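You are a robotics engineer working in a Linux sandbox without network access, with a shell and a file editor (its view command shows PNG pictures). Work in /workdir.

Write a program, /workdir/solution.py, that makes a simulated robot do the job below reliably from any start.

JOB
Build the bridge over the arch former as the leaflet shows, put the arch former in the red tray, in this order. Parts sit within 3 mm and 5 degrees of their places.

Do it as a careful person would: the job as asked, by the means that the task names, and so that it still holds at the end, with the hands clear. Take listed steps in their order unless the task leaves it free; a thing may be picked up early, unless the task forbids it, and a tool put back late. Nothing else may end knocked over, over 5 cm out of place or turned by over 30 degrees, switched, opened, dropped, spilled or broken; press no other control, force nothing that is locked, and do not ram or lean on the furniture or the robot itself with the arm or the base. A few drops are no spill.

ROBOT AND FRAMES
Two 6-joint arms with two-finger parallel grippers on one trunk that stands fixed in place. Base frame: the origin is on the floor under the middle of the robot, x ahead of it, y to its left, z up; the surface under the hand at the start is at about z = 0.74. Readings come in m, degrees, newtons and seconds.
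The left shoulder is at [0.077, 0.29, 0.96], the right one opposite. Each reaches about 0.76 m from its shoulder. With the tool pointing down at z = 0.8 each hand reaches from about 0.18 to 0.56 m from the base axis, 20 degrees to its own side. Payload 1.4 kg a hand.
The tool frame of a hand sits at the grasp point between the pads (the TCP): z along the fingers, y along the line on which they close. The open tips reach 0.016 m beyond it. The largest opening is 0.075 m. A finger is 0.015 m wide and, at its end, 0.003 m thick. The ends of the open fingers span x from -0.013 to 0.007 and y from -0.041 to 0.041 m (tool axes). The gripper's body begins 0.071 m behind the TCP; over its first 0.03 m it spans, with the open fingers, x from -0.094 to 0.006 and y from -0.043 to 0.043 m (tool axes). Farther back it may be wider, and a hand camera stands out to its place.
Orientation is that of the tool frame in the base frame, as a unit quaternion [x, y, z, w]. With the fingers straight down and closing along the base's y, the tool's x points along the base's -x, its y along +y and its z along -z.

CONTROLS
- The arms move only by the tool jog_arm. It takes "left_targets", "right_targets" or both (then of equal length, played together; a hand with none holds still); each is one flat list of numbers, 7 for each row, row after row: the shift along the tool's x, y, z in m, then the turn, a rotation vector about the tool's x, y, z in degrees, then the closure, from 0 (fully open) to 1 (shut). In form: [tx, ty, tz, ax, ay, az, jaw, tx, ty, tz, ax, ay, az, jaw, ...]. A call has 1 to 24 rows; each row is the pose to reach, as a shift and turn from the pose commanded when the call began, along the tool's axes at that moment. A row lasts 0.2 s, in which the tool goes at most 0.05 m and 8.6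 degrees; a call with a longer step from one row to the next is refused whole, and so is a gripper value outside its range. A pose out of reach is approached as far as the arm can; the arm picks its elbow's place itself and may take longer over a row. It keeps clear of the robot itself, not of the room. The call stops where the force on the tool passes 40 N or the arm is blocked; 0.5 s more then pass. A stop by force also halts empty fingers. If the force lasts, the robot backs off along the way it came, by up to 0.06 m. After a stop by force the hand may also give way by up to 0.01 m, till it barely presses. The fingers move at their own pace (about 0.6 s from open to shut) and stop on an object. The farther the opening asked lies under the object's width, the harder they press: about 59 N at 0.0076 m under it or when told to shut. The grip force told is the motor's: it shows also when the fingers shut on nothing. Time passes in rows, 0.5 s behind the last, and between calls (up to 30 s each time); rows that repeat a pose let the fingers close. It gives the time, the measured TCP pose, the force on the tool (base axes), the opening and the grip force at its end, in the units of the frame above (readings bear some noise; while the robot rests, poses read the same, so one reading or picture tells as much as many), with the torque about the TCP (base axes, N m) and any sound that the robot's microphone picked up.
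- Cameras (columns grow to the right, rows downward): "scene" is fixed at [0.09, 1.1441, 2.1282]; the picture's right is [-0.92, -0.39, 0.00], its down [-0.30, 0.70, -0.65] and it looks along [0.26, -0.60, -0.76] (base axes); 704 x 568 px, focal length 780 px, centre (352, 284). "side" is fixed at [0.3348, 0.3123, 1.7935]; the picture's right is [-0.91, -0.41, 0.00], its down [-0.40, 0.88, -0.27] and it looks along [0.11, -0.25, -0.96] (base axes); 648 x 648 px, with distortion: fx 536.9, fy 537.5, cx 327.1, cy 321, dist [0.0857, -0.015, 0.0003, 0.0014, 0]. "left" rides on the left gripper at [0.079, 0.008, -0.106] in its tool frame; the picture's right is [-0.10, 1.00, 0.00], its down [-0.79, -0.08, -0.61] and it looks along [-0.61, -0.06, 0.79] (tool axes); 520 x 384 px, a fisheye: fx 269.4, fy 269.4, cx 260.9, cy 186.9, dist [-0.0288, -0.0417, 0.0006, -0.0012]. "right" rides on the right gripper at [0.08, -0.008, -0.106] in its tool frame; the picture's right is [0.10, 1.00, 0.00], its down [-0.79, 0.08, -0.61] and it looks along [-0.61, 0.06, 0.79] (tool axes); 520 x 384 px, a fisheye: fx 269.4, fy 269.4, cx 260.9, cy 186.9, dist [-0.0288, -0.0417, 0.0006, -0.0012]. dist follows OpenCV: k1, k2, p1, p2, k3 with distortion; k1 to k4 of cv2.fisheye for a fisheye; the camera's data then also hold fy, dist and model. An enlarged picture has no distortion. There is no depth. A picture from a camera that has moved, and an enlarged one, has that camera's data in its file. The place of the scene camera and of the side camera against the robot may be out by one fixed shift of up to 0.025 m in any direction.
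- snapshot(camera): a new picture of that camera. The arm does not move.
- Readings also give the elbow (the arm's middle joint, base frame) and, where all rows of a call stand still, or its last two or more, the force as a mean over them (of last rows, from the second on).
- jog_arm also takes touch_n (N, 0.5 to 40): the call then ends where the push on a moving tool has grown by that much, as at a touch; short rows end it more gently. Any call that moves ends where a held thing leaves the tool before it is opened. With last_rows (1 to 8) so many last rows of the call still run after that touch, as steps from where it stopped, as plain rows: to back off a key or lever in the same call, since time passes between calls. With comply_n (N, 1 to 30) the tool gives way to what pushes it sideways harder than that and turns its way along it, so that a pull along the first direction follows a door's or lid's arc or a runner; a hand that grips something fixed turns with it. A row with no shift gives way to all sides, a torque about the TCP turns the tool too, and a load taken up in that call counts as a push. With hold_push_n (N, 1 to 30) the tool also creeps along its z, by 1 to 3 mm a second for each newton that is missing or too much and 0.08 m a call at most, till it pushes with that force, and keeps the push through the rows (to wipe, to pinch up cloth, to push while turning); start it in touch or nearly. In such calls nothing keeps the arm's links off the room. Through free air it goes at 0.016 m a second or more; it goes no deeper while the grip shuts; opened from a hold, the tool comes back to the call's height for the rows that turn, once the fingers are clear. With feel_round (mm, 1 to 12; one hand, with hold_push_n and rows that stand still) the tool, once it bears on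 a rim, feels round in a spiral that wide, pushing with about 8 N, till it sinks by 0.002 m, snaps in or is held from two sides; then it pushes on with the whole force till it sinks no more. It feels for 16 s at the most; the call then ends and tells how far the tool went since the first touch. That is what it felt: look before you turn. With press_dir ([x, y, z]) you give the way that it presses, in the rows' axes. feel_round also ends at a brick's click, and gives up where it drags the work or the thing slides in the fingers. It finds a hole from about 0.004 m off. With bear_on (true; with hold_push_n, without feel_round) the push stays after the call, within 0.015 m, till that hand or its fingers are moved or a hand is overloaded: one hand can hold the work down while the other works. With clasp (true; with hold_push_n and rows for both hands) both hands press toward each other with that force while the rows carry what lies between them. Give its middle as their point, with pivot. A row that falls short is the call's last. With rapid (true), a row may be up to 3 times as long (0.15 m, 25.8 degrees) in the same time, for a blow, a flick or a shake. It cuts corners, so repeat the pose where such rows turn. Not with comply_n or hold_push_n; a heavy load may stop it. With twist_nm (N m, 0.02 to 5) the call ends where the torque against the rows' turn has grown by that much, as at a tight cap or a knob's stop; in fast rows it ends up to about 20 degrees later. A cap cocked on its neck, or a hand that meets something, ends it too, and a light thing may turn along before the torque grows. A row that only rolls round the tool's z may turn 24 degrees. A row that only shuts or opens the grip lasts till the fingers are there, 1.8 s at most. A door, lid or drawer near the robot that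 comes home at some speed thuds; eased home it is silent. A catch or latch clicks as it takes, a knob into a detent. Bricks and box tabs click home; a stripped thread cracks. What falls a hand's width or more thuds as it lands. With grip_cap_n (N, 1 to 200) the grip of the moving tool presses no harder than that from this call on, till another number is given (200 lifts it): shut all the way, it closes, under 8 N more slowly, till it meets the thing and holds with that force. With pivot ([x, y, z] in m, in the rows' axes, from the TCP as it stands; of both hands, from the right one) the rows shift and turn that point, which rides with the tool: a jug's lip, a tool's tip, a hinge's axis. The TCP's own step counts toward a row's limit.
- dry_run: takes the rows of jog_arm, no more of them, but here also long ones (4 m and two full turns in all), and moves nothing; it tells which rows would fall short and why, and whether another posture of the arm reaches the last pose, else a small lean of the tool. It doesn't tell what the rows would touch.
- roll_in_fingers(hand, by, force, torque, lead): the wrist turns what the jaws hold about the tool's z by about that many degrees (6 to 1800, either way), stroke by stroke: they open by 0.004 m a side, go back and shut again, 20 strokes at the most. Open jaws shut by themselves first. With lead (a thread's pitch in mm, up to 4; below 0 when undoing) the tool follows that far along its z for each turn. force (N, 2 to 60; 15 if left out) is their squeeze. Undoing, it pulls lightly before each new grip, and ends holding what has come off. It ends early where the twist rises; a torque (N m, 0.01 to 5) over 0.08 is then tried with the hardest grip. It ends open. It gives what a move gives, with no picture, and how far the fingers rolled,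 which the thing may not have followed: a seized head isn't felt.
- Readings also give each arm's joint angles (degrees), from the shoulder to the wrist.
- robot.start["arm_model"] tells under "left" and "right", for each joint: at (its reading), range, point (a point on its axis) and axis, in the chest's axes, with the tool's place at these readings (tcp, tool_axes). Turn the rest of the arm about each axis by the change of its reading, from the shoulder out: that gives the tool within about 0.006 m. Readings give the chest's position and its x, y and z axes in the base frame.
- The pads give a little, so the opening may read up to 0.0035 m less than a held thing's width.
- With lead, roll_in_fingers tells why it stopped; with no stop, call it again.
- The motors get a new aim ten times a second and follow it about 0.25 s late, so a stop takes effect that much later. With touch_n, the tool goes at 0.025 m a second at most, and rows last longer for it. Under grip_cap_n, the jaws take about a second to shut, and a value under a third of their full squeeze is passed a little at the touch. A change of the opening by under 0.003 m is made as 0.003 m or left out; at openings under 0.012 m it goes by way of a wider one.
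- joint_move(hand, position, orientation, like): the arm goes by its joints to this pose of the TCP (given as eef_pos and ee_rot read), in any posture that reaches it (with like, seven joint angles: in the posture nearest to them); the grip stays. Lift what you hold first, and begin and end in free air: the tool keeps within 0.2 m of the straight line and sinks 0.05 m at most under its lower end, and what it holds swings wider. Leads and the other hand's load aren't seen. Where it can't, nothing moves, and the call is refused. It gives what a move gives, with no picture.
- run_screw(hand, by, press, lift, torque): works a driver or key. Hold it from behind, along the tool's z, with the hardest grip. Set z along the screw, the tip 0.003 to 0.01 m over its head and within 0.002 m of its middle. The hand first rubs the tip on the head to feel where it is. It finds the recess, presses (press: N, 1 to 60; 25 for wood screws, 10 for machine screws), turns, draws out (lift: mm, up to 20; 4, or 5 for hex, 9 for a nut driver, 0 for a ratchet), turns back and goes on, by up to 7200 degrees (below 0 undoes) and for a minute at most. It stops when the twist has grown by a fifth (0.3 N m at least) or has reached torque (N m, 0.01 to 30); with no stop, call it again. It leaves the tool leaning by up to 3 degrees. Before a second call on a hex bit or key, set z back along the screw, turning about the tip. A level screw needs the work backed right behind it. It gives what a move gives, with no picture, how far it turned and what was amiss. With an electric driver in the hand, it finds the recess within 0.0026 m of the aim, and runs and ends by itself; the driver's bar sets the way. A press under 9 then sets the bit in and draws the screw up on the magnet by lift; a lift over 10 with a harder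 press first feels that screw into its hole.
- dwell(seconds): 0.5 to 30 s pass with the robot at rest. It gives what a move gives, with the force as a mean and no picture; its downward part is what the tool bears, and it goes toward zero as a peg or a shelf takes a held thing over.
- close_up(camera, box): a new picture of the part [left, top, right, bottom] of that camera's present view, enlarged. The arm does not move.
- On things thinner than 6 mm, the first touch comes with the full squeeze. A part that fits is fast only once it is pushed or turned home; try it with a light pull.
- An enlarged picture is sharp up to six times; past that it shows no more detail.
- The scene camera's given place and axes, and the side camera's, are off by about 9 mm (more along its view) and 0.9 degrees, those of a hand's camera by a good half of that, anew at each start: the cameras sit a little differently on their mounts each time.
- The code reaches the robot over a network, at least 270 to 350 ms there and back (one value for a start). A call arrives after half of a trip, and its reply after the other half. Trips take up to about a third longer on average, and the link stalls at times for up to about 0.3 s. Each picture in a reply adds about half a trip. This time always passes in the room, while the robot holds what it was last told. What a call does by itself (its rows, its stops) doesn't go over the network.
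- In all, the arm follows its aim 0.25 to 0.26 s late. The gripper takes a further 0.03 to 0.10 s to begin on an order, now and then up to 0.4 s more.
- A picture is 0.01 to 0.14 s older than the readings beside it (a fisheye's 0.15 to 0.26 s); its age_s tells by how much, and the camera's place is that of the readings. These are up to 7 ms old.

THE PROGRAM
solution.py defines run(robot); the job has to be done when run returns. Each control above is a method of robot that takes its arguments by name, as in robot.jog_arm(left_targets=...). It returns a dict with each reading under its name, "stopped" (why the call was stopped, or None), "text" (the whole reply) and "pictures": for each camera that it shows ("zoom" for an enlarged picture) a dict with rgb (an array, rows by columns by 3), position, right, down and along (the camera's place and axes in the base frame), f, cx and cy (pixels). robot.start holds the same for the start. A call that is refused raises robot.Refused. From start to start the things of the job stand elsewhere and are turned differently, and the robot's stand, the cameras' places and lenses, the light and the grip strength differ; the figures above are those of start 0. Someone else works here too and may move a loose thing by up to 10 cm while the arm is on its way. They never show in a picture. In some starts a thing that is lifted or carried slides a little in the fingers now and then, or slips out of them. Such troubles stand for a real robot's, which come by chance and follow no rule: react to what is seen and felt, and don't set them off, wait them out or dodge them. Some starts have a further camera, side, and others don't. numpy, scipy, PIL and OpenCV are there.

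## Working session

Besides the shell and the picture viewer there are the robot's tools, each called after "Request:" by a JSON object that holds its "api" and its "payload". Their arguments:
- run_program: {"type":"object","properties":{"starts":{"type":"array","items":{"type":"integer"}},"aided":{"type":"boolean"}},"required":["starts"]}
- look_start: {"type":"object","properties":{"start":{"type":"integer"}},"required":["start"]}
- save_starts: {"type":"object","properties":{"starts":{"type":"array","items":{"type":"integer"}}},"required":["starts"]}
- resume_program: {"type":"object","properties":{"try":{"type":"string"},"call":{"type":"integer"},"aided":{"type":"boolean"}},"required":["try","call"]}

Start 0 reads:
time_s: 0.0
left_eef_pos: [0.3074, 0.1305, 0.973]
left_ee_rot: [0.002, 1.0, -0.002, 0.0]
left_force: [0.1, -0.1, 0.0]
left_torque: [0.01, -0.04, -0.01]
left_grip_width: 0.075
left_grasp_force: 0.0
left_joint angles: [30.2, 14.2, 0.0, 90.2, 75.6, 89.8, 30.0]
left_elbow: [0.133, 0.2572, 1.216]
right_eef_pos: [0.2956, -0.155, 1.0243]
right_ee_rot: [-0.001, 1.0, 0.002, -0.001]
right_force: [-1.1, -0.6, 0.1]
right_torque: [-0.01, 0.0, 0.0]
right_grip_width: 0.075
right_grasp_force: 0.1
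right_joint angles: [27.3, 10.1, 0.0, 83.4, 86.4, 89.8, 27.2]
right_elbow: [0.119, -0.2689, 1.2199]
chest position: [0.0001, -0.0001, 0.96]
chest axes: [[1.0, 0.0, 0.0], [0.0, 1.0, 0.0], [0.0, 0.0, 1.0]]
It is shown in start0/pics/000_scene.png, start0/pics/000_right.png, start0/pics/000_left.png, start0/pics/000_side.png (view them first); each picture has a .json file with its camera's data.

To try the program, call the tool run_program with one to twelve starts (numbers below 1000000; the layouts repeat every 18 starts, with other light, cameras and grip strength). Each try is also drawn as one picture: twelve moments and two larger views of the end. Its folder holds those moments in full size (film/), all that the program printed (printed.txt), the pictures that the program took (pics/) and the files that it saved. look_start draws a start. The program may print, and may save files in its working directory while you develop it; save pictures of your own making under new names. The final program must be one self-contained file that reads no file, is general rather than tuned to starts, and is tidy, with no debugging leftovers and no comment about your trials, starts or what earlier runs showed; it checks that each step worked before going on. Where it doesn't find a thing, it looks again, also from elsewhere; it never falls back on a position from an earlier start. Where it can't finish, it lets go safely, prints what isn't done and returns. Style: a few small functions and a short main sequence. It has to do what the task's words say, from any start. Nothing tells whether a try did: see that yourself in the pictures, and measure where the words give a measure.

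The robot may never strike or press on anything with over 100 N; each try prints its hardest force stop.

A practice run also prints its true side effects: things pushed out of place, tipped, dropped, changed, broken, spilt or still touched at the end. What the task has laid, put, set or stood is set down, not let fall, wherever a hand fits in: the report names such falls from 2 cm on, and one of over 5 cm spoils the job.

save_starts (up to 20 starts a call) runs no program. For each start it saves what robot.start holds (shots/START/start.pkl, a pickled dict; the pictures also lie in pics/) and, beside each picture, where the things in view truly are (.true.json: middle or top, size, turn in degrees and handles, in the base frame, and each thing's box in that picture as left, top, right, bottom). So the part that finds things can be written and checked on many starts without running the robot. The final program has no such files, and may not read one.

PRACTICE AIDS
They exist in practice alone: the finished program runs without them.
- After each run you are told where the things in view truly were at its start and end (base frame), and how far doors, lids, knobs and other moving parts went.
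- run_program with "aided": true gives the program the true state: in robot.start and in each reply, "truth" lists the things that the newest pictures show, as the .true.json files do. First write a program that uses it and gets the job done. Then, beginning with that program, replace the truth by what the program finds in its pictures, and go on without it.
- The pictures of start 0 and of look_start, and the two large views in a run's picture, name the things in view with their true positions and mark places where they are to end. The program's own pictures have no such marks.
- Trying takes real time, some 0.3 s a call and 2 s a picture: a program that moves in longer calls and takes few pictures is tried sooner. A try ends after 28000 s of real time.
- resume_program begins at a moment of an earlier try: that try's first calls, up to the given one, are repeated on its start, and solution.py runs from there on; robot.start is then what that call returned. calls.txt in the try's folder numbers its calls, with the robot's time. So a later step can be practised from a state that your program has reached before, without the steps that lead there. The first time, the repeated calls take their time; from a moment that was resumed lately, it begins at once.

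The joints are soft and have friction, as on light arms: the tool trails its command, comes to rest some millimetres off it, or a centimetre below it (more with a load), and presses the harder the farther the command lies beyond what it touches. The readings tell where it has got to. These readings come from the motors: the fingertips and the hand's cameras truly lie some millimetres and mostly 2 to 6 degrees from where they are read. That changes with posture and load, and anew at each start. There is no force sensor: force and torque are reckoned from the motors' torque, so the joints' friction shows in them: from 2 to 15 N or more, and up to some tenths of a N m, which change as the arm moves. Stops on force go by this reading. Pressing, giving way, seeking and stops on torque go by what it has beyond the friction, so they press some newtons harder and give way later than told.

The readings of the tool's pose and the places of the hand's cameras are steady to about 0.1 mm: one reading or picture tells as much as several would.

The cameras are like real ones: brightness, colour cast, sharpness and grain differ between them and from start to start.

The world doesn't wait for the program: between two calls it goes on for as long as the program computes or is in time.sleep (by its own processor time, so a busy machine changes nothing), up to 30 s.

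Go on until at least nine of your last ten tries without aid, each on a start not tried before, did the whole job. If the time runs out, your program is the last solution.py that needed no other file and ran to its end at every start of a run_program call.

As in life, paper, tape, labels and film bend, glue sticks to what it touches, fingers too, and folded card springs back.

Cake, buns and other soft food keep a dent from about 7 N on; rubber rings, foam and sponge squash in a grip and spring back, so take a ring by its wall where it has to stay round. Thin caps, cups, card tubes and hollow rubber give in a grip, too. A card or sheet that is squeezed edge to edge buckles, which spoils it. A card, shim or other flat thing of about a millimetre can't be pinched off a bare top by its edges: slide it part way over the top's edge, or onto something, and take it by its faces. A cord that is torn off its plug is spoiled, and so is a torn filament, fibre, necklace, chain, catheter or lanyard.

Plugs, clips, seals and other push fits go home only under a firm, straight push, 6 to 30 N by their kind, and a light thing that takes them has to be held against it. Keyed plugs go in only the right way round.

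```bash
cd /workdir; ls -laR . | head -50; cat start0/pics/*.json | head -150; nproc; free -g; python3 -V
```

```text
.:
total 16
drwxr-xr-x  4 agent agent 4096 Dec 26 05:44 .
drwxr-xr-x 22 root  root  4096 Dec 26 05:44 ..
drwxr-xr-x  2 agent agent 4096 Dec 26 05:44 pics
drwxr-xr-x  3 agent agent 4096 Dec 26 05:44 start0

./pics:
total 8
drwxr-xr-x 2 agent agent 4096 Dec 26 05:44 .
drwxr-xr-x 4 agent agent 4096 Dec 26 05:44 ..

./start0:
total 12
drwxr-xr-x 3 agent agent 4096 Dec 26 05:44 .
drwxr-xr-x 4 agent agent 4096 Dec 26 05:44 ..
drwxr-xr-x 2 agent agent 4096 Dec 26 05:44 pics

./start0/pics:
total 1700
drwxr-xr-x 2 agent agent   4096 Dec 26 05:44 .
drwxr-xr-x 3 agent agent   4096 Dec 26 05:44 ..
-rw-r--r-- 1 agent agent    276 Jan  1  1970 000_left.json
-rw-r--r-- 1 agent agent 276313 Jan  1  1970 000_left.png
-rw-r--r-- 1 agent agent    277 Jan  1  1970 000_right.json
-rw-r--r-- 1 agent agent 246590 Jan  1  1970 000_right.png
-rw-r--r-- 1 agent agent    196 Jan  1  1970 000_scene.json
-rw-r--r-- 1 agent agent 596357 Jan  1  1970 000_scene.png
-rw-r--r-- 1 agent agent    275 Jan  1  1970 000_side.json
-rw-r--r-- 1 agent agent 587791 Jan  1  1970 000_side.png
{"position": [0.2283, 0.1387, 1.0798], "right": [0.0993, 0.9951, -0.0028], "down": [0.7875, -0.077, 0.6115], "along": [0.6082, -0.063, -0.7913], "f": 269.4, "cx": 260.9, "cy": 186.9, "fy": 269.4, "dist": [-0.0288, -0.0417, 0.0006, -0.0012], "model": "fisheye", "age_s": 0.205}{"position": [0.2166, -0.1633, 1.1308], "right": [-0.1006, 0.9949, 0.0047], "down": [0.7876, 0.0767, 0.6114], "along": [0.6079, 0.0652, -0.7913], "f": 269.4, "cx": 260.9, "cy": 186.9, "fy": 269.4, "dist": [-0.0288, -0.0417, 0.0006, -0.0012], "model": "fisheye", "age_s": 0.199}{"position": [0.09, 1.1441, 2.1282], "right": [-0.9191, -0.394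, 0.0], "down": [-0.2991, 0.6977, -0.6509], "along": [0.2565, -0.5982, -0.7592], "f": 780.3, "cx": 352.0, "cy": 284.0, "age_s": 0.108}{"position": [0.3348, 0.3123, 1.7935], "right": [-0.9109, -0.4126, 0.0], "down": [-0.3968, 0.876, -0.2742], "along": [0.1131, -0.2497, -0.9617], "f": 536.9, "cx": 327.1, "cy": 321.0, "fy": 537.5, "dist": [0.0857, -0.015, 0.0003, 0.0014, 0], "model": "radial", "age_s": 0.105}2
               total        used        free      shared  buff/cache   available
Mem:               3           0           3           0           0           3
Swap:              0           0           0
Python 3.13.15
```

View /workdir/start0/pics/000_scene.png

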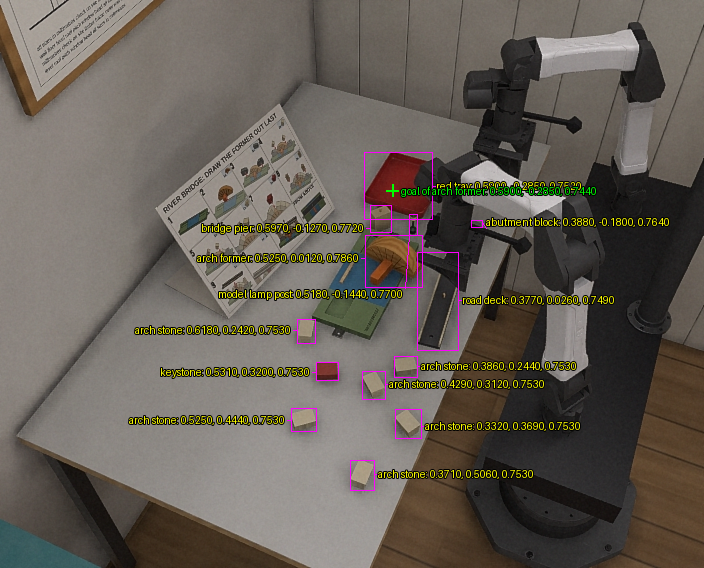

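View /workdir/start0/pics/000_side.png

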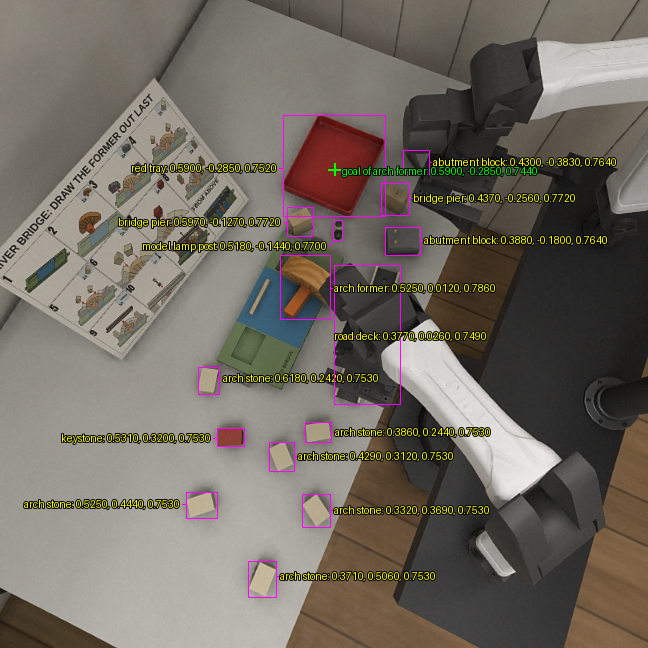

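View /workdir/start0/pics/000_left.png

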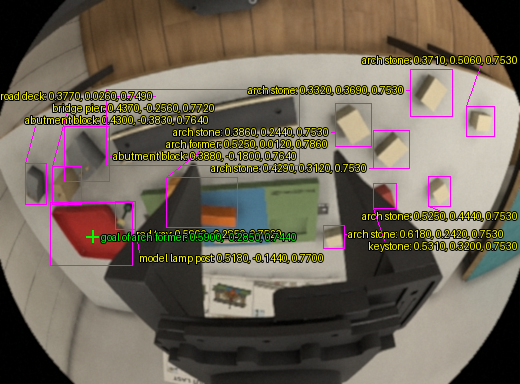

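View /workdir/start0/pics/000_right.png

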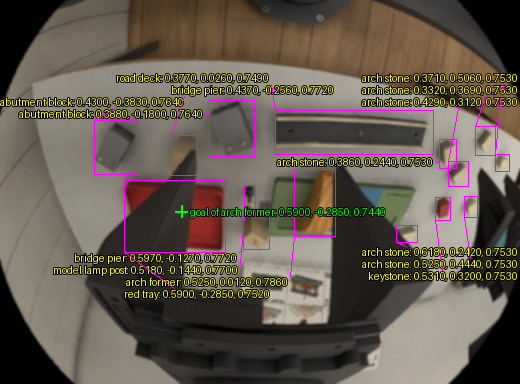

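```bash
cd /workdir; cat > solution.py <<'EOF'
import pickle
from PIL import Image
def run(robot):
    print({k:(v if k not in('pictures',) else None) for k,v in robot.start.items()})
    n=0
    for cam,box in [("scene",[150,95,345,325]),("scene",[160,150,260,260]),("scene",[220,100,320,210]),("scene",[190,210,290,320]),("scene",[250,160,350,270]),("side",[0,70,260,370]),("scene",[300,215,440,350]),("side",[210,240,360,400]),("side",[270,170,440,270])]:
        r=robot.close_up(camera=cam,box=box)
        print(r['text'])
        print(r['pictures']['zoom']['rgb'].shape)
EOF
```

```text
(no output)
```

Request:
{"api": "run_program", "payload": {"starts": [0], "aided": true}}

```text
start 0: the program ran to its end; ended at 5 s after 9 calls; force stops 0; side effects: none; picture: runs/001_start0/film.png
truly, at the start (base frame, m): abutment block middle [0.388, -0.18, 0.764], turned 25.0 degrees; abutment block middle [0.43, -0.383, 0.764], turned -35.0 degrees; arch stone middle [0.386, 0.244, 0.753], turned -57.0 degrees; arch stone middle [0.429, 0.312, 0.753], turned -131.0 degrees; arch stone middle [0.332, 0.369, 0.753], turned -120.0 degrees; arch stone middle [0.371, 0.506, 0.753], turned -178.0 degrees; arch stone middle [0.618, 0.242, 0.753], turned 16.0 degrees; arch stone middle [0.525, 0.444, 0.753], turned 131.0 degrees; keystone middle [0.531, 0.32, 0.753], turned -64.0 degrees; bridge pier middle [0.597, -0.127, 0.772], turned 142.0 degrees; bridge pier middle [0.437, -0.256, 0.772], turned -99.0 degrees; road deck middle [0.377, 0.026, 0.749], turned 96.0 degrees; model lamp post middle [0.518, -0.144, 0.77], turned -129.0 degrees; arch former middle [0.525, 0.012, 0.786], turned 170.0 degrees; red tray top [0.59, -0.285, 0.744],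 turned -90.0 degrees; red tray middle [0.59, -0.285, 0.752], turned -90.0 degrees
truly, at the end (base frame, m): abutment block middle [0.388, -0.18, 0.764], turned 25.0 degrees; abutment block middle [0.43, -0.383, 0.764], turned -35.0 degrees; arch stone middle [0.386, 0.244, 0.753], turned -57.0 degrees; arch stone middle [0.429, 0.312, 0.753], turned -131.0 degrees; arch stone middle [0.332, 0.369, 0.753], turned -120.0 degrees; arch stone middle [0.371, 0.506, 0.753], turned -178.0 degrees; arch stone middle [0.618, 0.242, 0.753], turned 16.0 degrees; arch stone middle [0.525, 0.444, 0.753], turned 131.0 degrees; keystone middle [0.531, 0.32, 0.753], turned -64.0 degrees; bridge pier middle [0.597, -0.127, 0.772], turned 142.0 degrees; bridge pier middle [0.437, -0.256, 0.772], turned -99.0 degrees; road deck middle [0.377, 0.026, 0.749], turned 96.0 degrees; model lamp post middle [0.518, -0.144, 0.77], turned -129.0 degrees; arch former middle [0.525, 0.012, 0.786], turned 170.0 degrees; red tray top [0.59, -0.285, 0.744], turned -90.0 degrees; red tray middle [0.59, -0.285, 0.752], turned -90.0 degrees
'size': [0.018, 0.018, 0.061], 'yaw': -129.0, 'tilt': 0, 'foot_top_z': [0.74, 0.801]}, {'name': 'arch former', 'centre': [0.525, 0.012, 0.786], 'size': [0.131, 0.105, 0.061], 'yaw': 170.0, 'tilt': 0, 'foot_top_z': [0.756, 0.817], 'handles': [[0.529, 0.039, 0.771]]}, {'name': 'red tray', 'top': [0.59, -0.285, 0.744], 'size': [0.182, 0.152], 'yaw': -90.0}, {'name': 'red tray', 'centre': [0.59, -0.285, 0.752], 'size': [0.19, 0.16, 0.025], 'yaw': -90.0, 'tilt': 0, 'foot_top_z': [0.74, 0.765]}], 'pictures': None, 'arm_model': {'left': {'at': [30.16, 14.19, 0.0, 90.18, 75.59, 89.85, 30.0], 'range': [[-148.0, 173.0], [-88.0, 118.0], [0.0, 0.0], [2.0, 175.0], [-88.0,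 88.0], [2.0, 178.0], [-118.0, 118.0]], 'point': [[0.06, 0.3, -0.0409], [0.0773, 0.2899, 0.0], [0.0773, 0.2899, 0.0], [0.1332, 0.2574, 0.2559], [0.3513, 0.1307, 0.2533], [0.3855, 0.1108, 0.1793], [0.3514, 0.1306, 0.144]], 'axis': [[0.0, 0.0, -1.0], [0.5024, 0.8646, 0.0], [0.0, 0.0, 0.0], [0.5024, 0.8646, 0.0], [0.5024, 0.8646, 0.0], [0.8646, -0.5024, 0.0008], [0.0007, 0.0027, 1.0]], 'slides': [False, False, False, False, False, False, False], 'tcp': [0.3073, 0.1304, 0.013], 'tool_axes': [[-1.0, 0.0029, 0.0007], [0.0028, 1.0, -0.0027], [-0.0007, -0.0027, -1.0]]}, 'right': {'at': [27.3, 10.14, 0.0, 83.43, 86.39, 89.75, 27.19], 'range': [[-148.0, 173.0], [-88.0, 118.0], [0.0, 0.0], [2.0, 175.0], [-88.0, 88.0], [2.0, 178.0], [-118.0, 118.0]], 'point': [[0.06, -0.3, -0.0409], [0.0778, -0.2908, 0.0], [0.0778, -0.2908, 0.0], [0.119, -0.2695, 0.2599], [0.3396, -0.1556, 0.3045], [0.3748, -0.1375, 0.2306], [0.3397, -0.1555, 0.1952]], 'axis': [[0.0, 0.0, 1.0], [-0.4587, 0.8886, 0.0], [0.0, 0.0, 0.0], [-0.4587, 0.8886, 0.0], [-0.4587, 0.8886, 0.0], [-0.8886, -0.4587, -0.0009], [-0.0012, 0.0042, -1.0]], 'slides': [False, False, False, False, False, False, False], 'tcp': [0.2955, -0.155, 0.0643], 'tool_axes': [[-1.0, -0.0019, 0.0012], [-0.0019, 1.0, 0.0042], [-0.0012, 0.0042, -1.0]]}}}
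2.47 times; it has an f, cx and cy of its own
(568, 704, 3)
5.16 times; it has an f, cx and cy of its own
(568, 704, 3)
5.16 times; it has an f, cx and cy of its own
(568, 704, 3)
5.16 times; it has an f, cx and cy of its own
(568, 704, 3)
5.16 times; it has an f, cx and cy of its own
(568, 704, 3)
2.20 times; it has an f, cx and cy of its own
(648, 648, 3)
4.21 times; it has an f, cx and cy of its own
(568, 704, 3)
4.06 times; it has an f, cx and cy of its own
(648, 648, 3)
3.83 times; it has an f, cx and cy of its own
(648, 648, 3)
```

Request:
{"api": "save_starts", "payload": {"starts": [0,1,2,3,4,5,6,7,8,9,10,11,12,13,14,15,16,17]}}

```text
shots/0: start.pkl, pics/000_scene.true.json, pics/000_right.true.json, pics/000_left.true.json, pics/000_side.true.json
shots/1: start.pkl, pics/000_scene.true.json, pics/000_right.true.json, pics/000_left.true.json, pics/000_side.true.json
shots/2: start.pkl, pics/000_scene.true.json, pics/000_right.true.json, pics/000_left.true.json, pics/000_side.true.json
shots/3: start.pkl, pics/000_scene.true.json, pics/000_right.true.json, pics/000_left.true.json, pics/000_side.true.json
shots/4: start.pkl, pics/000_scene.true.json, pics/000_right.true.json, pics/000_left.true.json, pics/000_side.true.json
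shots/5: start.pkl, pics/000_scene.true.json, pics/000_right.true.json, pics/000_left.true.json, pics/000_side.true.json
shots/6: start.pkl, pics/000_scene.true.json, pics/000_right.true.json, pics/000_left.true.json, pics/000_side.true.json
shots/7: start.pkl, pics/000_scene.true.json, pics/000_right.true.json, pics/000_left.true.json, pics/000_side.true.json
shots/8: start.pkl, pics/000_scene.true.json, pics/000_right.true.json, pics/000_left.true.json, pics/000_side.true.json
shots/9: start.pkl, pics/000_scene.true.json, pics/000_right.true.json, pics/000_left.true.json, pics/000_side.true.json
shots/10: start.pkl, pics/000_scene.true.json, pics/000_right.true.json, pics/000_left.true.json, pics/000_side.true.json
shots/11: start.pkl, pics/000_scene.true.json, pics/000_right.true.json, pics/000_left.true.json, pics/000_side.true.json
shots/12: start.pkl, pics/000_scene.true.json, pics/000_right.true.json, pics/000_left.true.json, pics/000_side.true.json
shots/13: start.pkl, pics/000_scene.true.json, pics/000_right.true.json, pics/000_left.true.json, pics/000_side.true.json
shots/14: start.pkl, pics/000_scene.true.json, pics/000_right.true.json, pics/000_left.true.json, pics/000_side.true.json
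shots/15: start.pkl, pics/000_scene.true.json, pics/000_right.true.json, pics/000_left.true.json, pics/000_side.true.json
shots/16: start.pkl, pics/000_scene.true.json, pics/000_right.true.json, pics/000_left.true.json, pics/000_side.true.json
shots/17: start.pkl, pics/000_scene.true.json, pics/000_right.true.json, pics/000_left.true.json, pics/000_side.true.json
```

```bash
cd /workdir; ls -R runs/001_start0; cat runs/001_start0/printed.txt | head -c 6000; echo; cat shots/0/pics/000_side.true.json
```

```text
runs/001_start0:
calls.txt
film
film.png
pics
printed.txt
solution.py

runs/001_start0/film:
00_0s.png
01_0s.png
02_0s.png
03_0s.png
04_0s.png
05_0s.png
06_5s.png
07_5s.png
08_5s.png
09_5s.png
10_5s.png
11_5s.png

runs/001_start0/pics:
000_left.json
000_left.png
000_right.json
000_right.png
000_scene.json
000_scene.png
000_side.json
000_side.png
001_zoom.json
001_zoom.png
002_zoom.json
002_zoom.png
003_zoom.json
003_zoom.png
004_zoom.json
004_zoom.png
005_zoom.json
005_zoom.png
006_zoom.json
006_zoom.png
007_zoom.json
007_zoom.png
008_zoom.json
008_zoom.png
009_zoom.json
009_zoom.png
{'stopped': None, 'text': 'time_s: 0.0\nleft_eef_pos: [0.3074, 0.1305, 0.973]\nleft_ee_rot: [0.002, 1.0, -0.002, 0.0]\nleft_force: [0.1, -0.1, 0.0]\nleft_torque: [0.01, -0.04, -0.01]\nleft_grip_width: 0.075\nleft_grasp_force: 0.0\nleft_joint angles: [30.2, 14.2, 0.0, 90.2, 75.6, 89.8, 30.0]\nleft_elbow: [0.133, 0.2572, 1.216]\nright_eef_pos: [0.2956, -0.155, 1.0243]\nright_ee_rot: [-0.001, 1.0, 0.002, -0.001]\nright_force: [-1.1, -0.6, 0.1]\nright_torque: [-0.01, 0.0, 0.0]\nright_grip_width: 0.075\nright_grasp_force: 0.1\nright_joint angles: [27.3, 10.1, 0.0, 83.4, 86.4, 89.8, 27.2]\nright_elbow: [0.119, -0.2689, 1.2199]\nchest position: [0.0001, -0.0001, 0.96]\nchest axes: [[1.0, 0.0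, 0.0], [0.0, 1.0, 0.0], [0.0, 0.0, 1.0]]', 'time_s': 0.0, 'left_eef_pos': [0.3074, 0.1305, 0.973], 'left_ee_rot': [0.002, 1.0, -0.002, 0.0], 'left_force': [0.1, -0.1, 0.0], 'left_torque': [0.01, -0.04, -0.01], 'left_grip_width': 0.075, 'left_grasp_force': 0.0, 'left_joint angles': [30.2, 14.2, 0.0, 90.2, 75.6, 89.8, 30.0], 'left_elbow': [0.133, 0.2572, 1.216], 'right_eef_pos': [0.2956, -0.155, 1.0243], 'right_ee_rot': [-0.001, 1.0, 0.002, -0.001], 'right_force': [-1.1, -0.6, 0.1], 'right_torque': [-0.01, 0.0, 0.0], 'right_grip_width': 0.075, 'right_grasp_force': 0.1, 'right_joint angles': [27.3, 10.1, 0.0, 83.4, 86.4, 89.8, 27.2], 'right_elbow': [0.119, -0.2689, 1.2199], 'chest position': [0.0001, -0.0001, 0.96], 'chest axes': [[1.0, 0.0, 0.0], [0.0, 1.0, 0.0], [0.0, 0.0, 1.0]], 'truth': [{'name': 'abutment block', 'centre': [0.388, -0.18, 0.764], 'size': [0.065, 0.044, 0.048], 'yaw': 25.0, 'tilt': 0, 'foot_top_z': [0.74, 0.788]}, {'name': 'abutment block', 'centre': [0.43, -0.383, 0.764], 'size': [0.065, 0.044, 0.048], 'yaw': -35.0, 'tilt': 0, 'foot_top_z': [0.74, 0.788]}, {'name': 'arch stone', 'centre': [0.386, 0.244, 0.753], 'size': [0.031, 0.044, 0.026], 'yaw': -57.0, 'tilt': 0, 'foot_top_z': [0.74, 0.766]}, {'name': 'arch stone', 'centre': [0.429, 0.312, 0.753], 'size': [0.031, 0.044, 0.026], 'yaw': -131.0, 'tilt': 0, 'foot_top_z': [0.74, 0.766]}, {'name': 'arch stone', 'centre': [0.332, 0.369, 0.753], 'size': [0.031, 0.044, 0.026], 'yaw': -120.0, 'tilt': 0, 'foot_top_z': [0.74, 0.766]}, {'name': 'arch stone', 'centre': [0.371, 0.506, 0.753], 'size': [0.031, 0.044, 0.026], 'yaw': -178.0, 'tilt': 0, 'foot_top_z': [0.74, 0.766]}, {'name': 'arch stone', 'centre': [0.618, 0.242, 0.753], 'size': [0.031, 0.044, 0.026], 'yaw': 16.0, 'tilt': 0, 'foot_top_z': [0.74, 0.766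]}, {'name': 'arch stone', 'centre': [0.525, 0.444, 0.753], 'size': [0.031, 0.044, 0.026], 'yaw': 131.0, 'tilt': 0, 'foot_top_z': [0.74, 0.766]}, {'name': 'keystone', 'centre': [0.531, 0.32, 0.753], 'size': [0.031, 0.044, 0.026], 'yaw': -64.0, 'tilt': 0, 'foot_top_z': [0.74, 0.766]}, {'name': 'bridge pier', 'centre': [0.597, -0.127, 0.772], 'size': [0.026, 0.044, 0.064], 'yaw': 142.0, 'tilt': 0, 'foot_top_z': [0.74, 0.804]}, {'name': 'bridge pier', 'centre': [0.437, -0.256, 0.772], 'size': [0.026, 0.044, 0.064], 'yaw': -99.0, 'tilt': 0, 'foot_top_z': [0.74, 0.804]}, {'name': 'road deck', 'centre': [0.377, 0.026, 0.749], 'size': [0.28, 0.05, 0.019], 'yaw': 96.0, 'tilt': 0, 'foot_top_z': [0.74, 0.759]}, {'name': 'model lamp post', 'centre': [0.518, -0.144, 0.77], 'size': [0.018, 0.018, 0.061], 'yaw': -129.0, 'tilt': 0, 'foot_top_z': [0.74, 0.801]}, {'name': 'arch former', 'centre': [0.525, 0.012, 0.786], 'size': [0.131, 0.105, 0.061], 'yaw': 170.0, 'tilt': 0, 'foot_top_z': [0.756, 0.817], 'handles': [[0.529, 0.039, 0.771]]}, {'name': 'red tray', 'top': [0.59, -0.285, 0.744], 'size': [0.182, 0.152], 'yaw': -90.0}, {'name': 'red tray', 'centre': [0.59, -0.285, 0.752], 'size': [0.19, 0.16, 0.025], 'yaw': -90.0, 'tilt': 0, 'foot_top_z': [0.74, 0.765]}], 'pictures': None, 'arm_model': {'left': {'at': [30.16, 14.19, 0.0, 90.18, 75.59, 89.85, 30.0], 'range': [[-148.0, 173.0], [-88.0, 118.0], [0.0, 0.0], [2.0, 175.0], [-88.0, 88.0], [2.0, 178.0], [-118.0, 118.0]], 'point': [[0.06, 0.3, -0.0409], [0.0773, 0.2899, 0.0], [0.0773, 0.2899, 0.0], [0.1332, 0.2574, 0.2559], [0.3513, 0.1307, 0.2533], [0.3855, 0.1108, 0.1793], [0.3514, 0.1306, 0.144]], 'axis': [[0.0, 0.0, -1.0], [0.5024, 0.8646, 0.0], [0.0, 0.0, 0.0], [0.5024, 0.8646, 0.0], [0.5024, 0.8646, 0.0], [0.8646, -0.5024, 0.0008],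 [0.0007, 0.0027, 1.0]], 'slides': [False, False, False, False, False, False, False], 'tcp': [0.3073, 0.1304, 0.013], 'tool_axes': [[-1.0, 0.0029, 0.0007], [0.0028, 1.0, -0.0027], [-0.0007, -0.0027, -1.0]]}, 'right': {'at': [27.3, 10.14, 0.0, 83.43, 86.39, 89.75, 27.19], 'range': [[-148.0, 173.0], [-88.0, 118.0], [0.0, 0.0], [2.0, 175.0], [-88.0, 88.0], [2.0, 178.0], [-118.0, 118.0]], 'point': [[0.06, -0.3, -0.0409], [0.0778, -0.2908, 0.0], [0.0778, -0.2908, 0.0], [0.119, -0.2695, 0.2599], [0.3396, -0.1556, 0.3045], [0.3748, -0.1375, 0.2306], [0.3397, -0.1555, 0.1952]], 'axis': [[0.0, 0.0, 1.0], [-0.4587, 0.8886, 0.0], [0.0, 0.0, 0.0], [-0.4587, 0.8886, 0.0], [-0.4587, 0.8886, 0.0], [-0.8886, -0.4587, -0.0009], [-0.0012, 0.0042, -1.0]], 'slides': [False, False, False, False, False, False, False], 'tcp': [0.2955, -0.155, 0.0643], 'tool_axes': [[-1.0, -0.0019, 0.0012], [-0.0019, 1.0, 0.0042], [-0.0012, 0.0042, -1.0]]}}}
2.47 times; it has an f, cx and cy of its own
(568, 704, 3)
5.16 times; it has an f, cx and cy of its own
(568, 704, 3)
5.16 times; it has an f, cx and cy of its own
(568, 704, 3)
5.16 times; it has an f, cx and cy of its own
(568, 704, 3)
5.16 times; it has an f, cx and cy of its own
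(568, 704, 3)
2.20 times; it has an f, cx and cy of its own
(648, 648, 3)
4.21 times; it has an f, cx and cy of its own
(568, 704, 3)
4.06 times; it has an f, cx and cy of its own
(648, 648, 3)
3.83 times; it has an f, cx and cy of its own
(648, 648, 3)

{"time_s": 0.0, "things": [{"name": "abutment block", "centre": [0.388, -0.18, 0.764], "size": [0.065, 0.044, 0.048], "yaw": 25.0, "tilt": 0, "foot_top_z": [0.74, 0.788], "box": [385, 227, 420, 255]}, {"name": "abutment block", "centre": [0.43, -0.383, 0.764], "size": [0.065, 0.044, 0.048], "yaw": -35.0, "tilt": 0, "foot_top_z": [0.74, 0.788], "box": [403, 150, 429, 174]}, {"name": "arch stone", "centre": [0.386, 0.244, 0.753], "size": [0.031, 0.044, 0.026], "yaw": -57.0, "tilt": 0, "foot_top_z": [0.74, 0.766], "box": [305, 422, 331, 442]}, {"name": "arch stone", "centre": [0.429, 0.312, 0.753], "size": [0.031, 0.044, 0.026], "yaw": -131.0, "tilt": 0, "foot_top_z": [0.74, 0.766], "box": [269, 442, 294, 471]}, {"name": "arch stone", "centre": [0.332, 0.369, 0.753], "size": [0.031, 0.044, 0.026], "yaw": -120.0, "tilt": 0, "foot_top_z": [0.74, 0.766], "box": [302, 494, 330, 527]}, {"name": "arch stone", "centre": [0.371, 0.506, 0.753], "size": [0.031, 0.044, 0.026], "yaw": -178.0, "tilt": 0, "foot_top_z": [0.74, 0.766], "box": [248, 561, 276, 597]}, {"name": "arch stone", "centre": [0.618, 0.242, 0.753], "size": [0.031, 0.044, 0.026], "yaw": 16.0, "tilt": 0, "foot_top_z": [0.74, 0.766], "box": [198, 367, 219, 394]}, {"name": "arch stone", "centre": [0.525, 0.444, 0.753], "size": [0.031, 0.044, 0.026], "yaw": 131.0, "tilt": 0, "foot_top_z": [0.74, 0.766], "box": [186, 492, 217, 518]}, {"name": "keystone", "centre": [0.531, 0.32, 0.753], "size": [0.031, 0.044, 0.026], "yaw": -64.0, "tilt": 0, "foot_top_z": [0.74, 0.766], "box":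 [217, 428, 244, 446]}, {"name": "bridge pier", "centre": [0.597, -0.127, 0.772], "size": [0.026, 0.044, 0.064], "yaw": 142.0, "tilt": 0, "foot_top_z": [0.74, 0.804], "box": [287, 207, 313, 236]}, {"name": "bridge pier", "centre": [0.437, -0.256, 0.772], "size": [0.026, 0.044, 0.064], "yaw": -99.0, "tilt": 0, "foot_top_z": [0.74, 0.804], "box": [381, 183, 409, 215]}, {"name": "road deck", "centre": [0.377, 0.026, 0.749], "size": [0.28, 0.05, 0.019], "yaw": 96.0, "tilt": 0, "foot_top_z": [0.74, 0.759], "box": [334, 265, 400, 404]}, {"name": "model lamp post", "centre": [0.518, -0.144, 0.77], "size": [0.018, 0.018, 0.061], "yaw": -129.0, "tilt": 0, "foot_top_z": [0.74, 0.801], "box": [333, 220, 342, 240]}, {"name": "arch former", "centre": [0.525, 0.012, 0.786], "size": [0.131, 0.105, 0.061], "yaw": 170.0, "tilt": 0, "foot_top_z": [0.756, 0.817], "handles": [[0.529, 0.039, 0.771]], "box": [280, 255, 330, 319]}, {"name": "red tray", "top": [0.59, -0.285, 0.744], "size": [0.182, 0.152], "yaw": -90.0}, {"name": "red tray", "centre": [0.59, -0.285, 0.752], "size": [0.19, 0.16, 0.025], "yaw": -90.0, "tilt": 0, "foot_top_z": [0.74, 0.765], "box": [283, 115, 385, 216]}]}
```

View /workdir/runs/001_start0/pics/001_zoom.png

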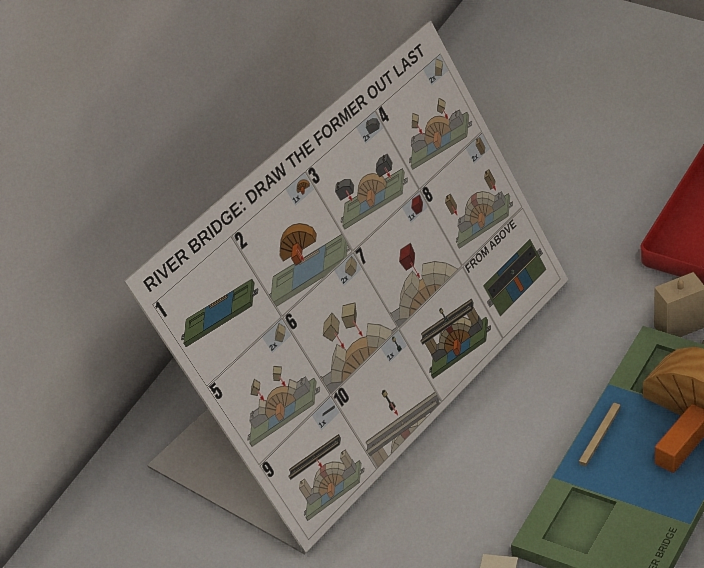

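View /workdir/runs/001_start0/pics/002_zoom.png

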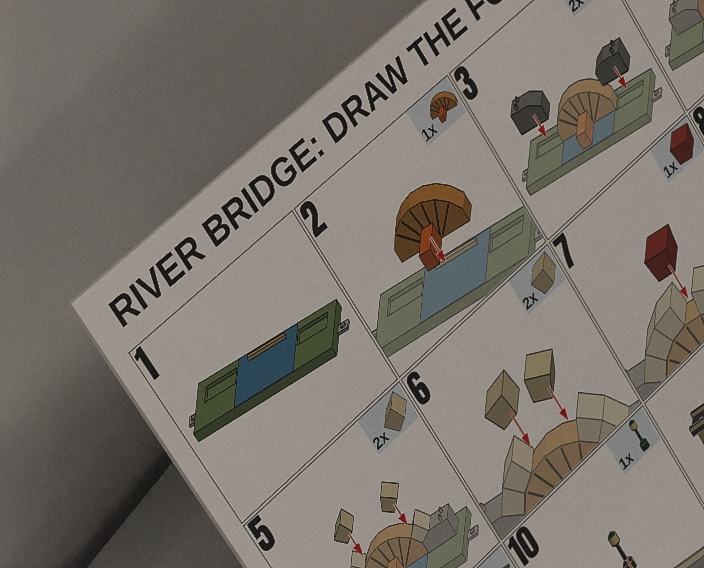

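View /workdir/runs/001_start0/pics/007_zoom.png

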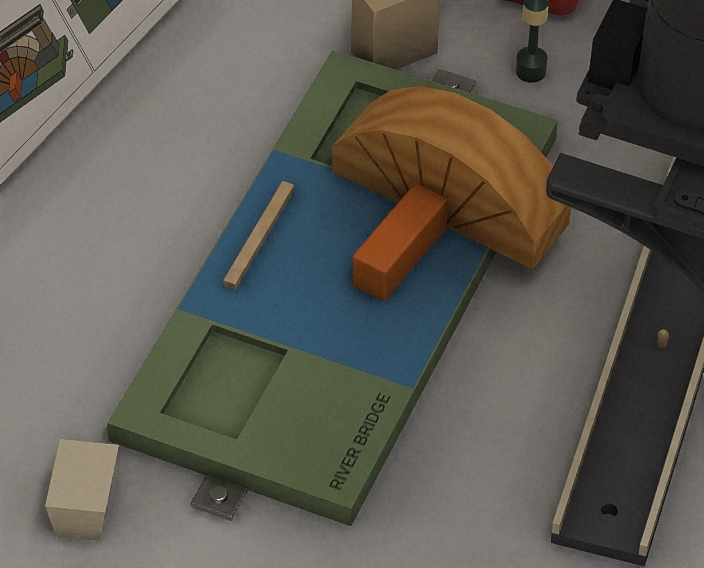

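View /workdir/runs/001_start0/pics/008_zoom.png

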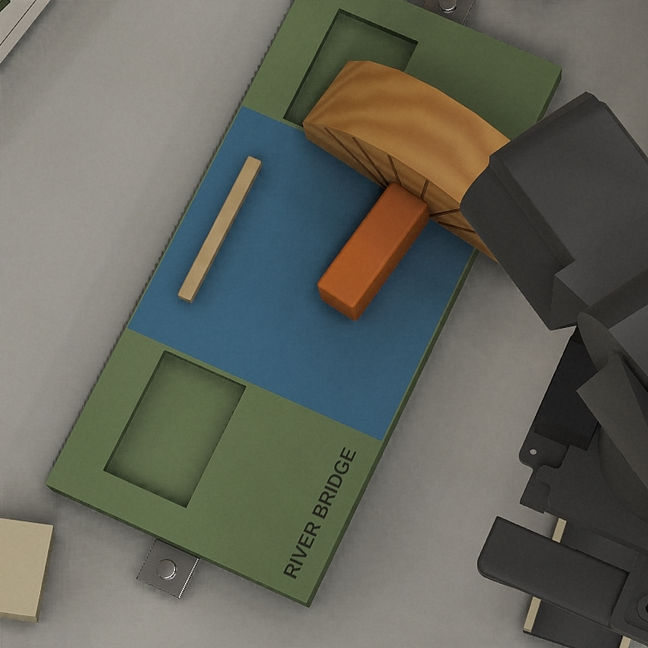

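View /workdir/runs/001_start0/pics/009_zoom.png

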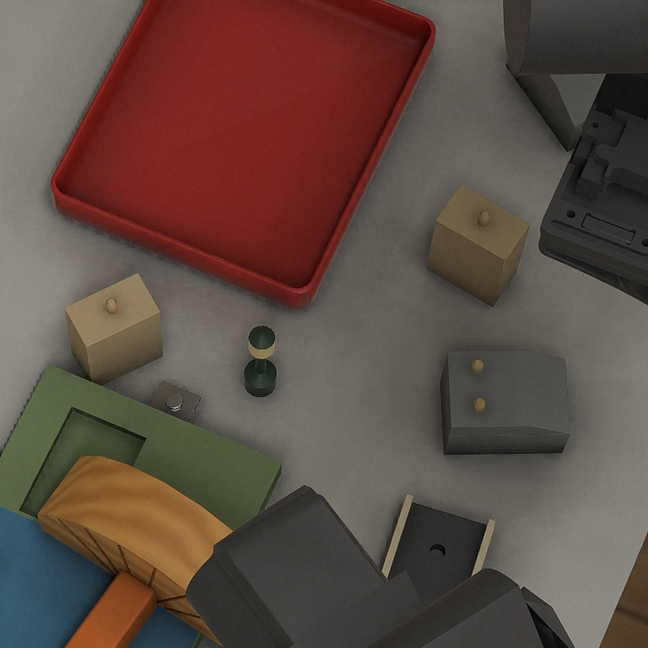

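```bash
cd /workdir; cat > mont.py <<'EOF'
import pickle,numpy as np,cv2,json,glob
ims=[]
for s in range(18):
    d=pickle.load(open(f'shots/{s}/start.pkl','rb'))
    print(s,list(d['pictures'].keys()), d['pictures']['scene']['position'],d['pictures']['scene']['f'],d['pictures']['scene']['rgb'].shape, d['pictures']['left']['rgb'].shape,d['pictures']['left']['f'], d['left_eef_pos'], d['right_eef_pos'],d['chest position'])
    im=d['pictures']['scene']['rgb']
    im=cv2.resize(im,(640,520))
    cv2.putText(im,str(s),(10,30),0,1,(255,255,0),2)
    ims.append(im)
for k in range(3):
    M=np.vstack([np.hstack(ims[6*k+3*i:6*k+3*i+3]) for i in range(2)])
    cv2.imwrite(f'pics/mont{k}.png',M[...,::-1])
EOF
python3 mont.py
```

```text
0 ['scene', 'right', 'left', 'side'] [0.09   1.1441 2.1282] 780.3 (568, 704, 3) (384, 520, 3) 269.4 [0.3074, 0.1305, 0.973] [0.2956, -0.155, 1.0243] [0.0001, -0.0001, 0.96]
1 ['scene', 'right', 'left', 'side'] [0.671  0.899  1.7355] 771.6 (568, 704, 3) (384, 520, 3) 269.4 [0.2773, 0.4398, 0.9597] [0.3265, -0.2225, 0.9613] [0.0, 0.0002, 0.9599]
2 ['scene', 'right', 'left', 'side'] [0.7436 0.5017 1.4666] 664.9 (568, 704, 3) (384, 520, 3) 269.4 [0.3161, 0.3483, 0.9725] [0.2752, -0.4013, 1.007] [0.0001, -0.0, 0.96]
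3 ['scene', 'right', 'left', 'side'] [0.4896 0.7624 1.5142] 519.6 (568, 704, 3) (384, 520, 3) 269.4 [0.2687, 0.4476, 0.9893] [0.2848, -0.1731, 1.0065] [-0.0, 0.0, 0.96]
4 ['scene', 'right', 'left', 'side'] [-0.4095  0.5238  1.7693] 780.3 (568, 704, 3) (384, 520, 3) 269.4 [0.2713, 0.4445, 0.9722] [0.2953, -0.1558, 1.0303] [-0.0, -0.0002, 0.9601]
5 ['scene', 'right', 'left', 'side'] [0.6106 0.6698 1.598 ] 555.0 (568, 704, 3) (384, 520, 3) 269.4 [0.2877, 0.4229, 0.9973] [0.3093, -0.2437, 1.0155] [-0.0001, 0.0001, 0.96]
6 ['scene', 'right', 'left', 'side'] [ 0.3692 -0.4342  1.6688] 521.9 (568, 704, 3) (384, 520, 3) 269.4 [0.256, 0.4684, 1.0118] [0.3533, -0.1763, 0.9611] [-0.0, 0.0002, 0.96]
7 ['scene', 'right', 'left', 'side'] [0.8858 0.6528 1.4937] 597.3 (568, 704, 3) (384, 520, 3) 269.4 [0.3125, 0.1187, 0.9612] [0.3192, -0.0984, 0.9615] [-0.0002, 0.0001, 0.96]
8 ['scene', 'right', 'left', 'side'] [0.4521 0.695  1.6831] 538.9 (568, 704, 3) (384, 520, 3) 269.4 [0.2907, 0.4199, 0.9609] [0.3367, -0.2498, 0.9611] [0.0001, -0.0, 0.9599]
9 ['scene', 'right', 'left', 'side'] [0.7666 0.5717 1.557 ] 498.6 (568, 704, 3) (384, 520, 3) 269.4 [0.2877, 0.418, 0.9722] [0.3435, -0.1939, 0.9731] [-0.0001, -0.0, 0.9601]
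10 ['scene', 'right', 'left', 'side'] [ 0.5699 -0.4847  1.6725] 596.0 (568, 704, 3) (384, 520, 3) 269.4 [0.2861, 0.4243, 0.9884] [0.281, -0.18, 1.006] [0.0003, -0.0001, 0.96]
11 ['scene', 'right', 'left', 'side'] [0.8765 0.6133 1.365 ] 568.6 (568, 704, 3) (384, 520, 3) 269.4 [0.292, 0.4139, 1.0092] [0.3092, -0.2454, 1.0199] [-0.0001, -0.0, 0.96]
12 ['scene', 'right', 'left', 'side'] [0.7615 0.6035 1.5933] 539.9 (568, 704, 3) (384, 520, 3) 269.4 [0.2863, 0.4234, 0.9727] [0.343, -0.1953, 0.9729] [-0.0, -0.0001, 0.96]
13 ['scene', 'right', 'left', 'side'] [0.4522 0.4837 1.6431] 577.5 (568, 704, 3) (384, 520, 3) 269.4 [0.3021, 0.3901, 0.9593] [0.284, -0.2743, 0.9997] [0.0001, -0.0001, 0.9599]
14 ['scene', 'right', 'left', 'side'] [0.4095 0.6226 1.5604] 515.2 (568, 704, 3) (384, 520, 3) 269.4 [0.2883, 0.4166, 0.9709] [0.3392, -0.2537, 0.973] [0.0, 0.0, 0.9598]
15 ['scene', 'right', 'left', 'side'] [ 0.4943 -0.5348  1.6573] 594.1 (568, 704, 3) (384, 520, 3) 269.4 [0.2834, 0.4269, 0.97] [0.2739, -0.1911, 1.0224] [-0.0, 0.0001, 0.9601]
16 ['scene', 'right', 'left', 'side'] [ 0.8154 -0.4748  1.4874] 624.3 (568, 704, 3) (384, 520, 3) 269.4 [0.3049, 0.1375, 0.9613] [0.3483, -0.1863, 0.9614] [-0.0001, 0.0, 0.96]
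17 ['scene', 'right', 'left', 'side'] [ 0.7063 -0.5073  1.6646] 608.1 (568, 704, 3) (384, 520, 3) 269.4 [0.2874, 0.4226, 1.002] [0.3213, -0.2295, 0.9731] [0.0001, 0.0001, 0.9601]
```

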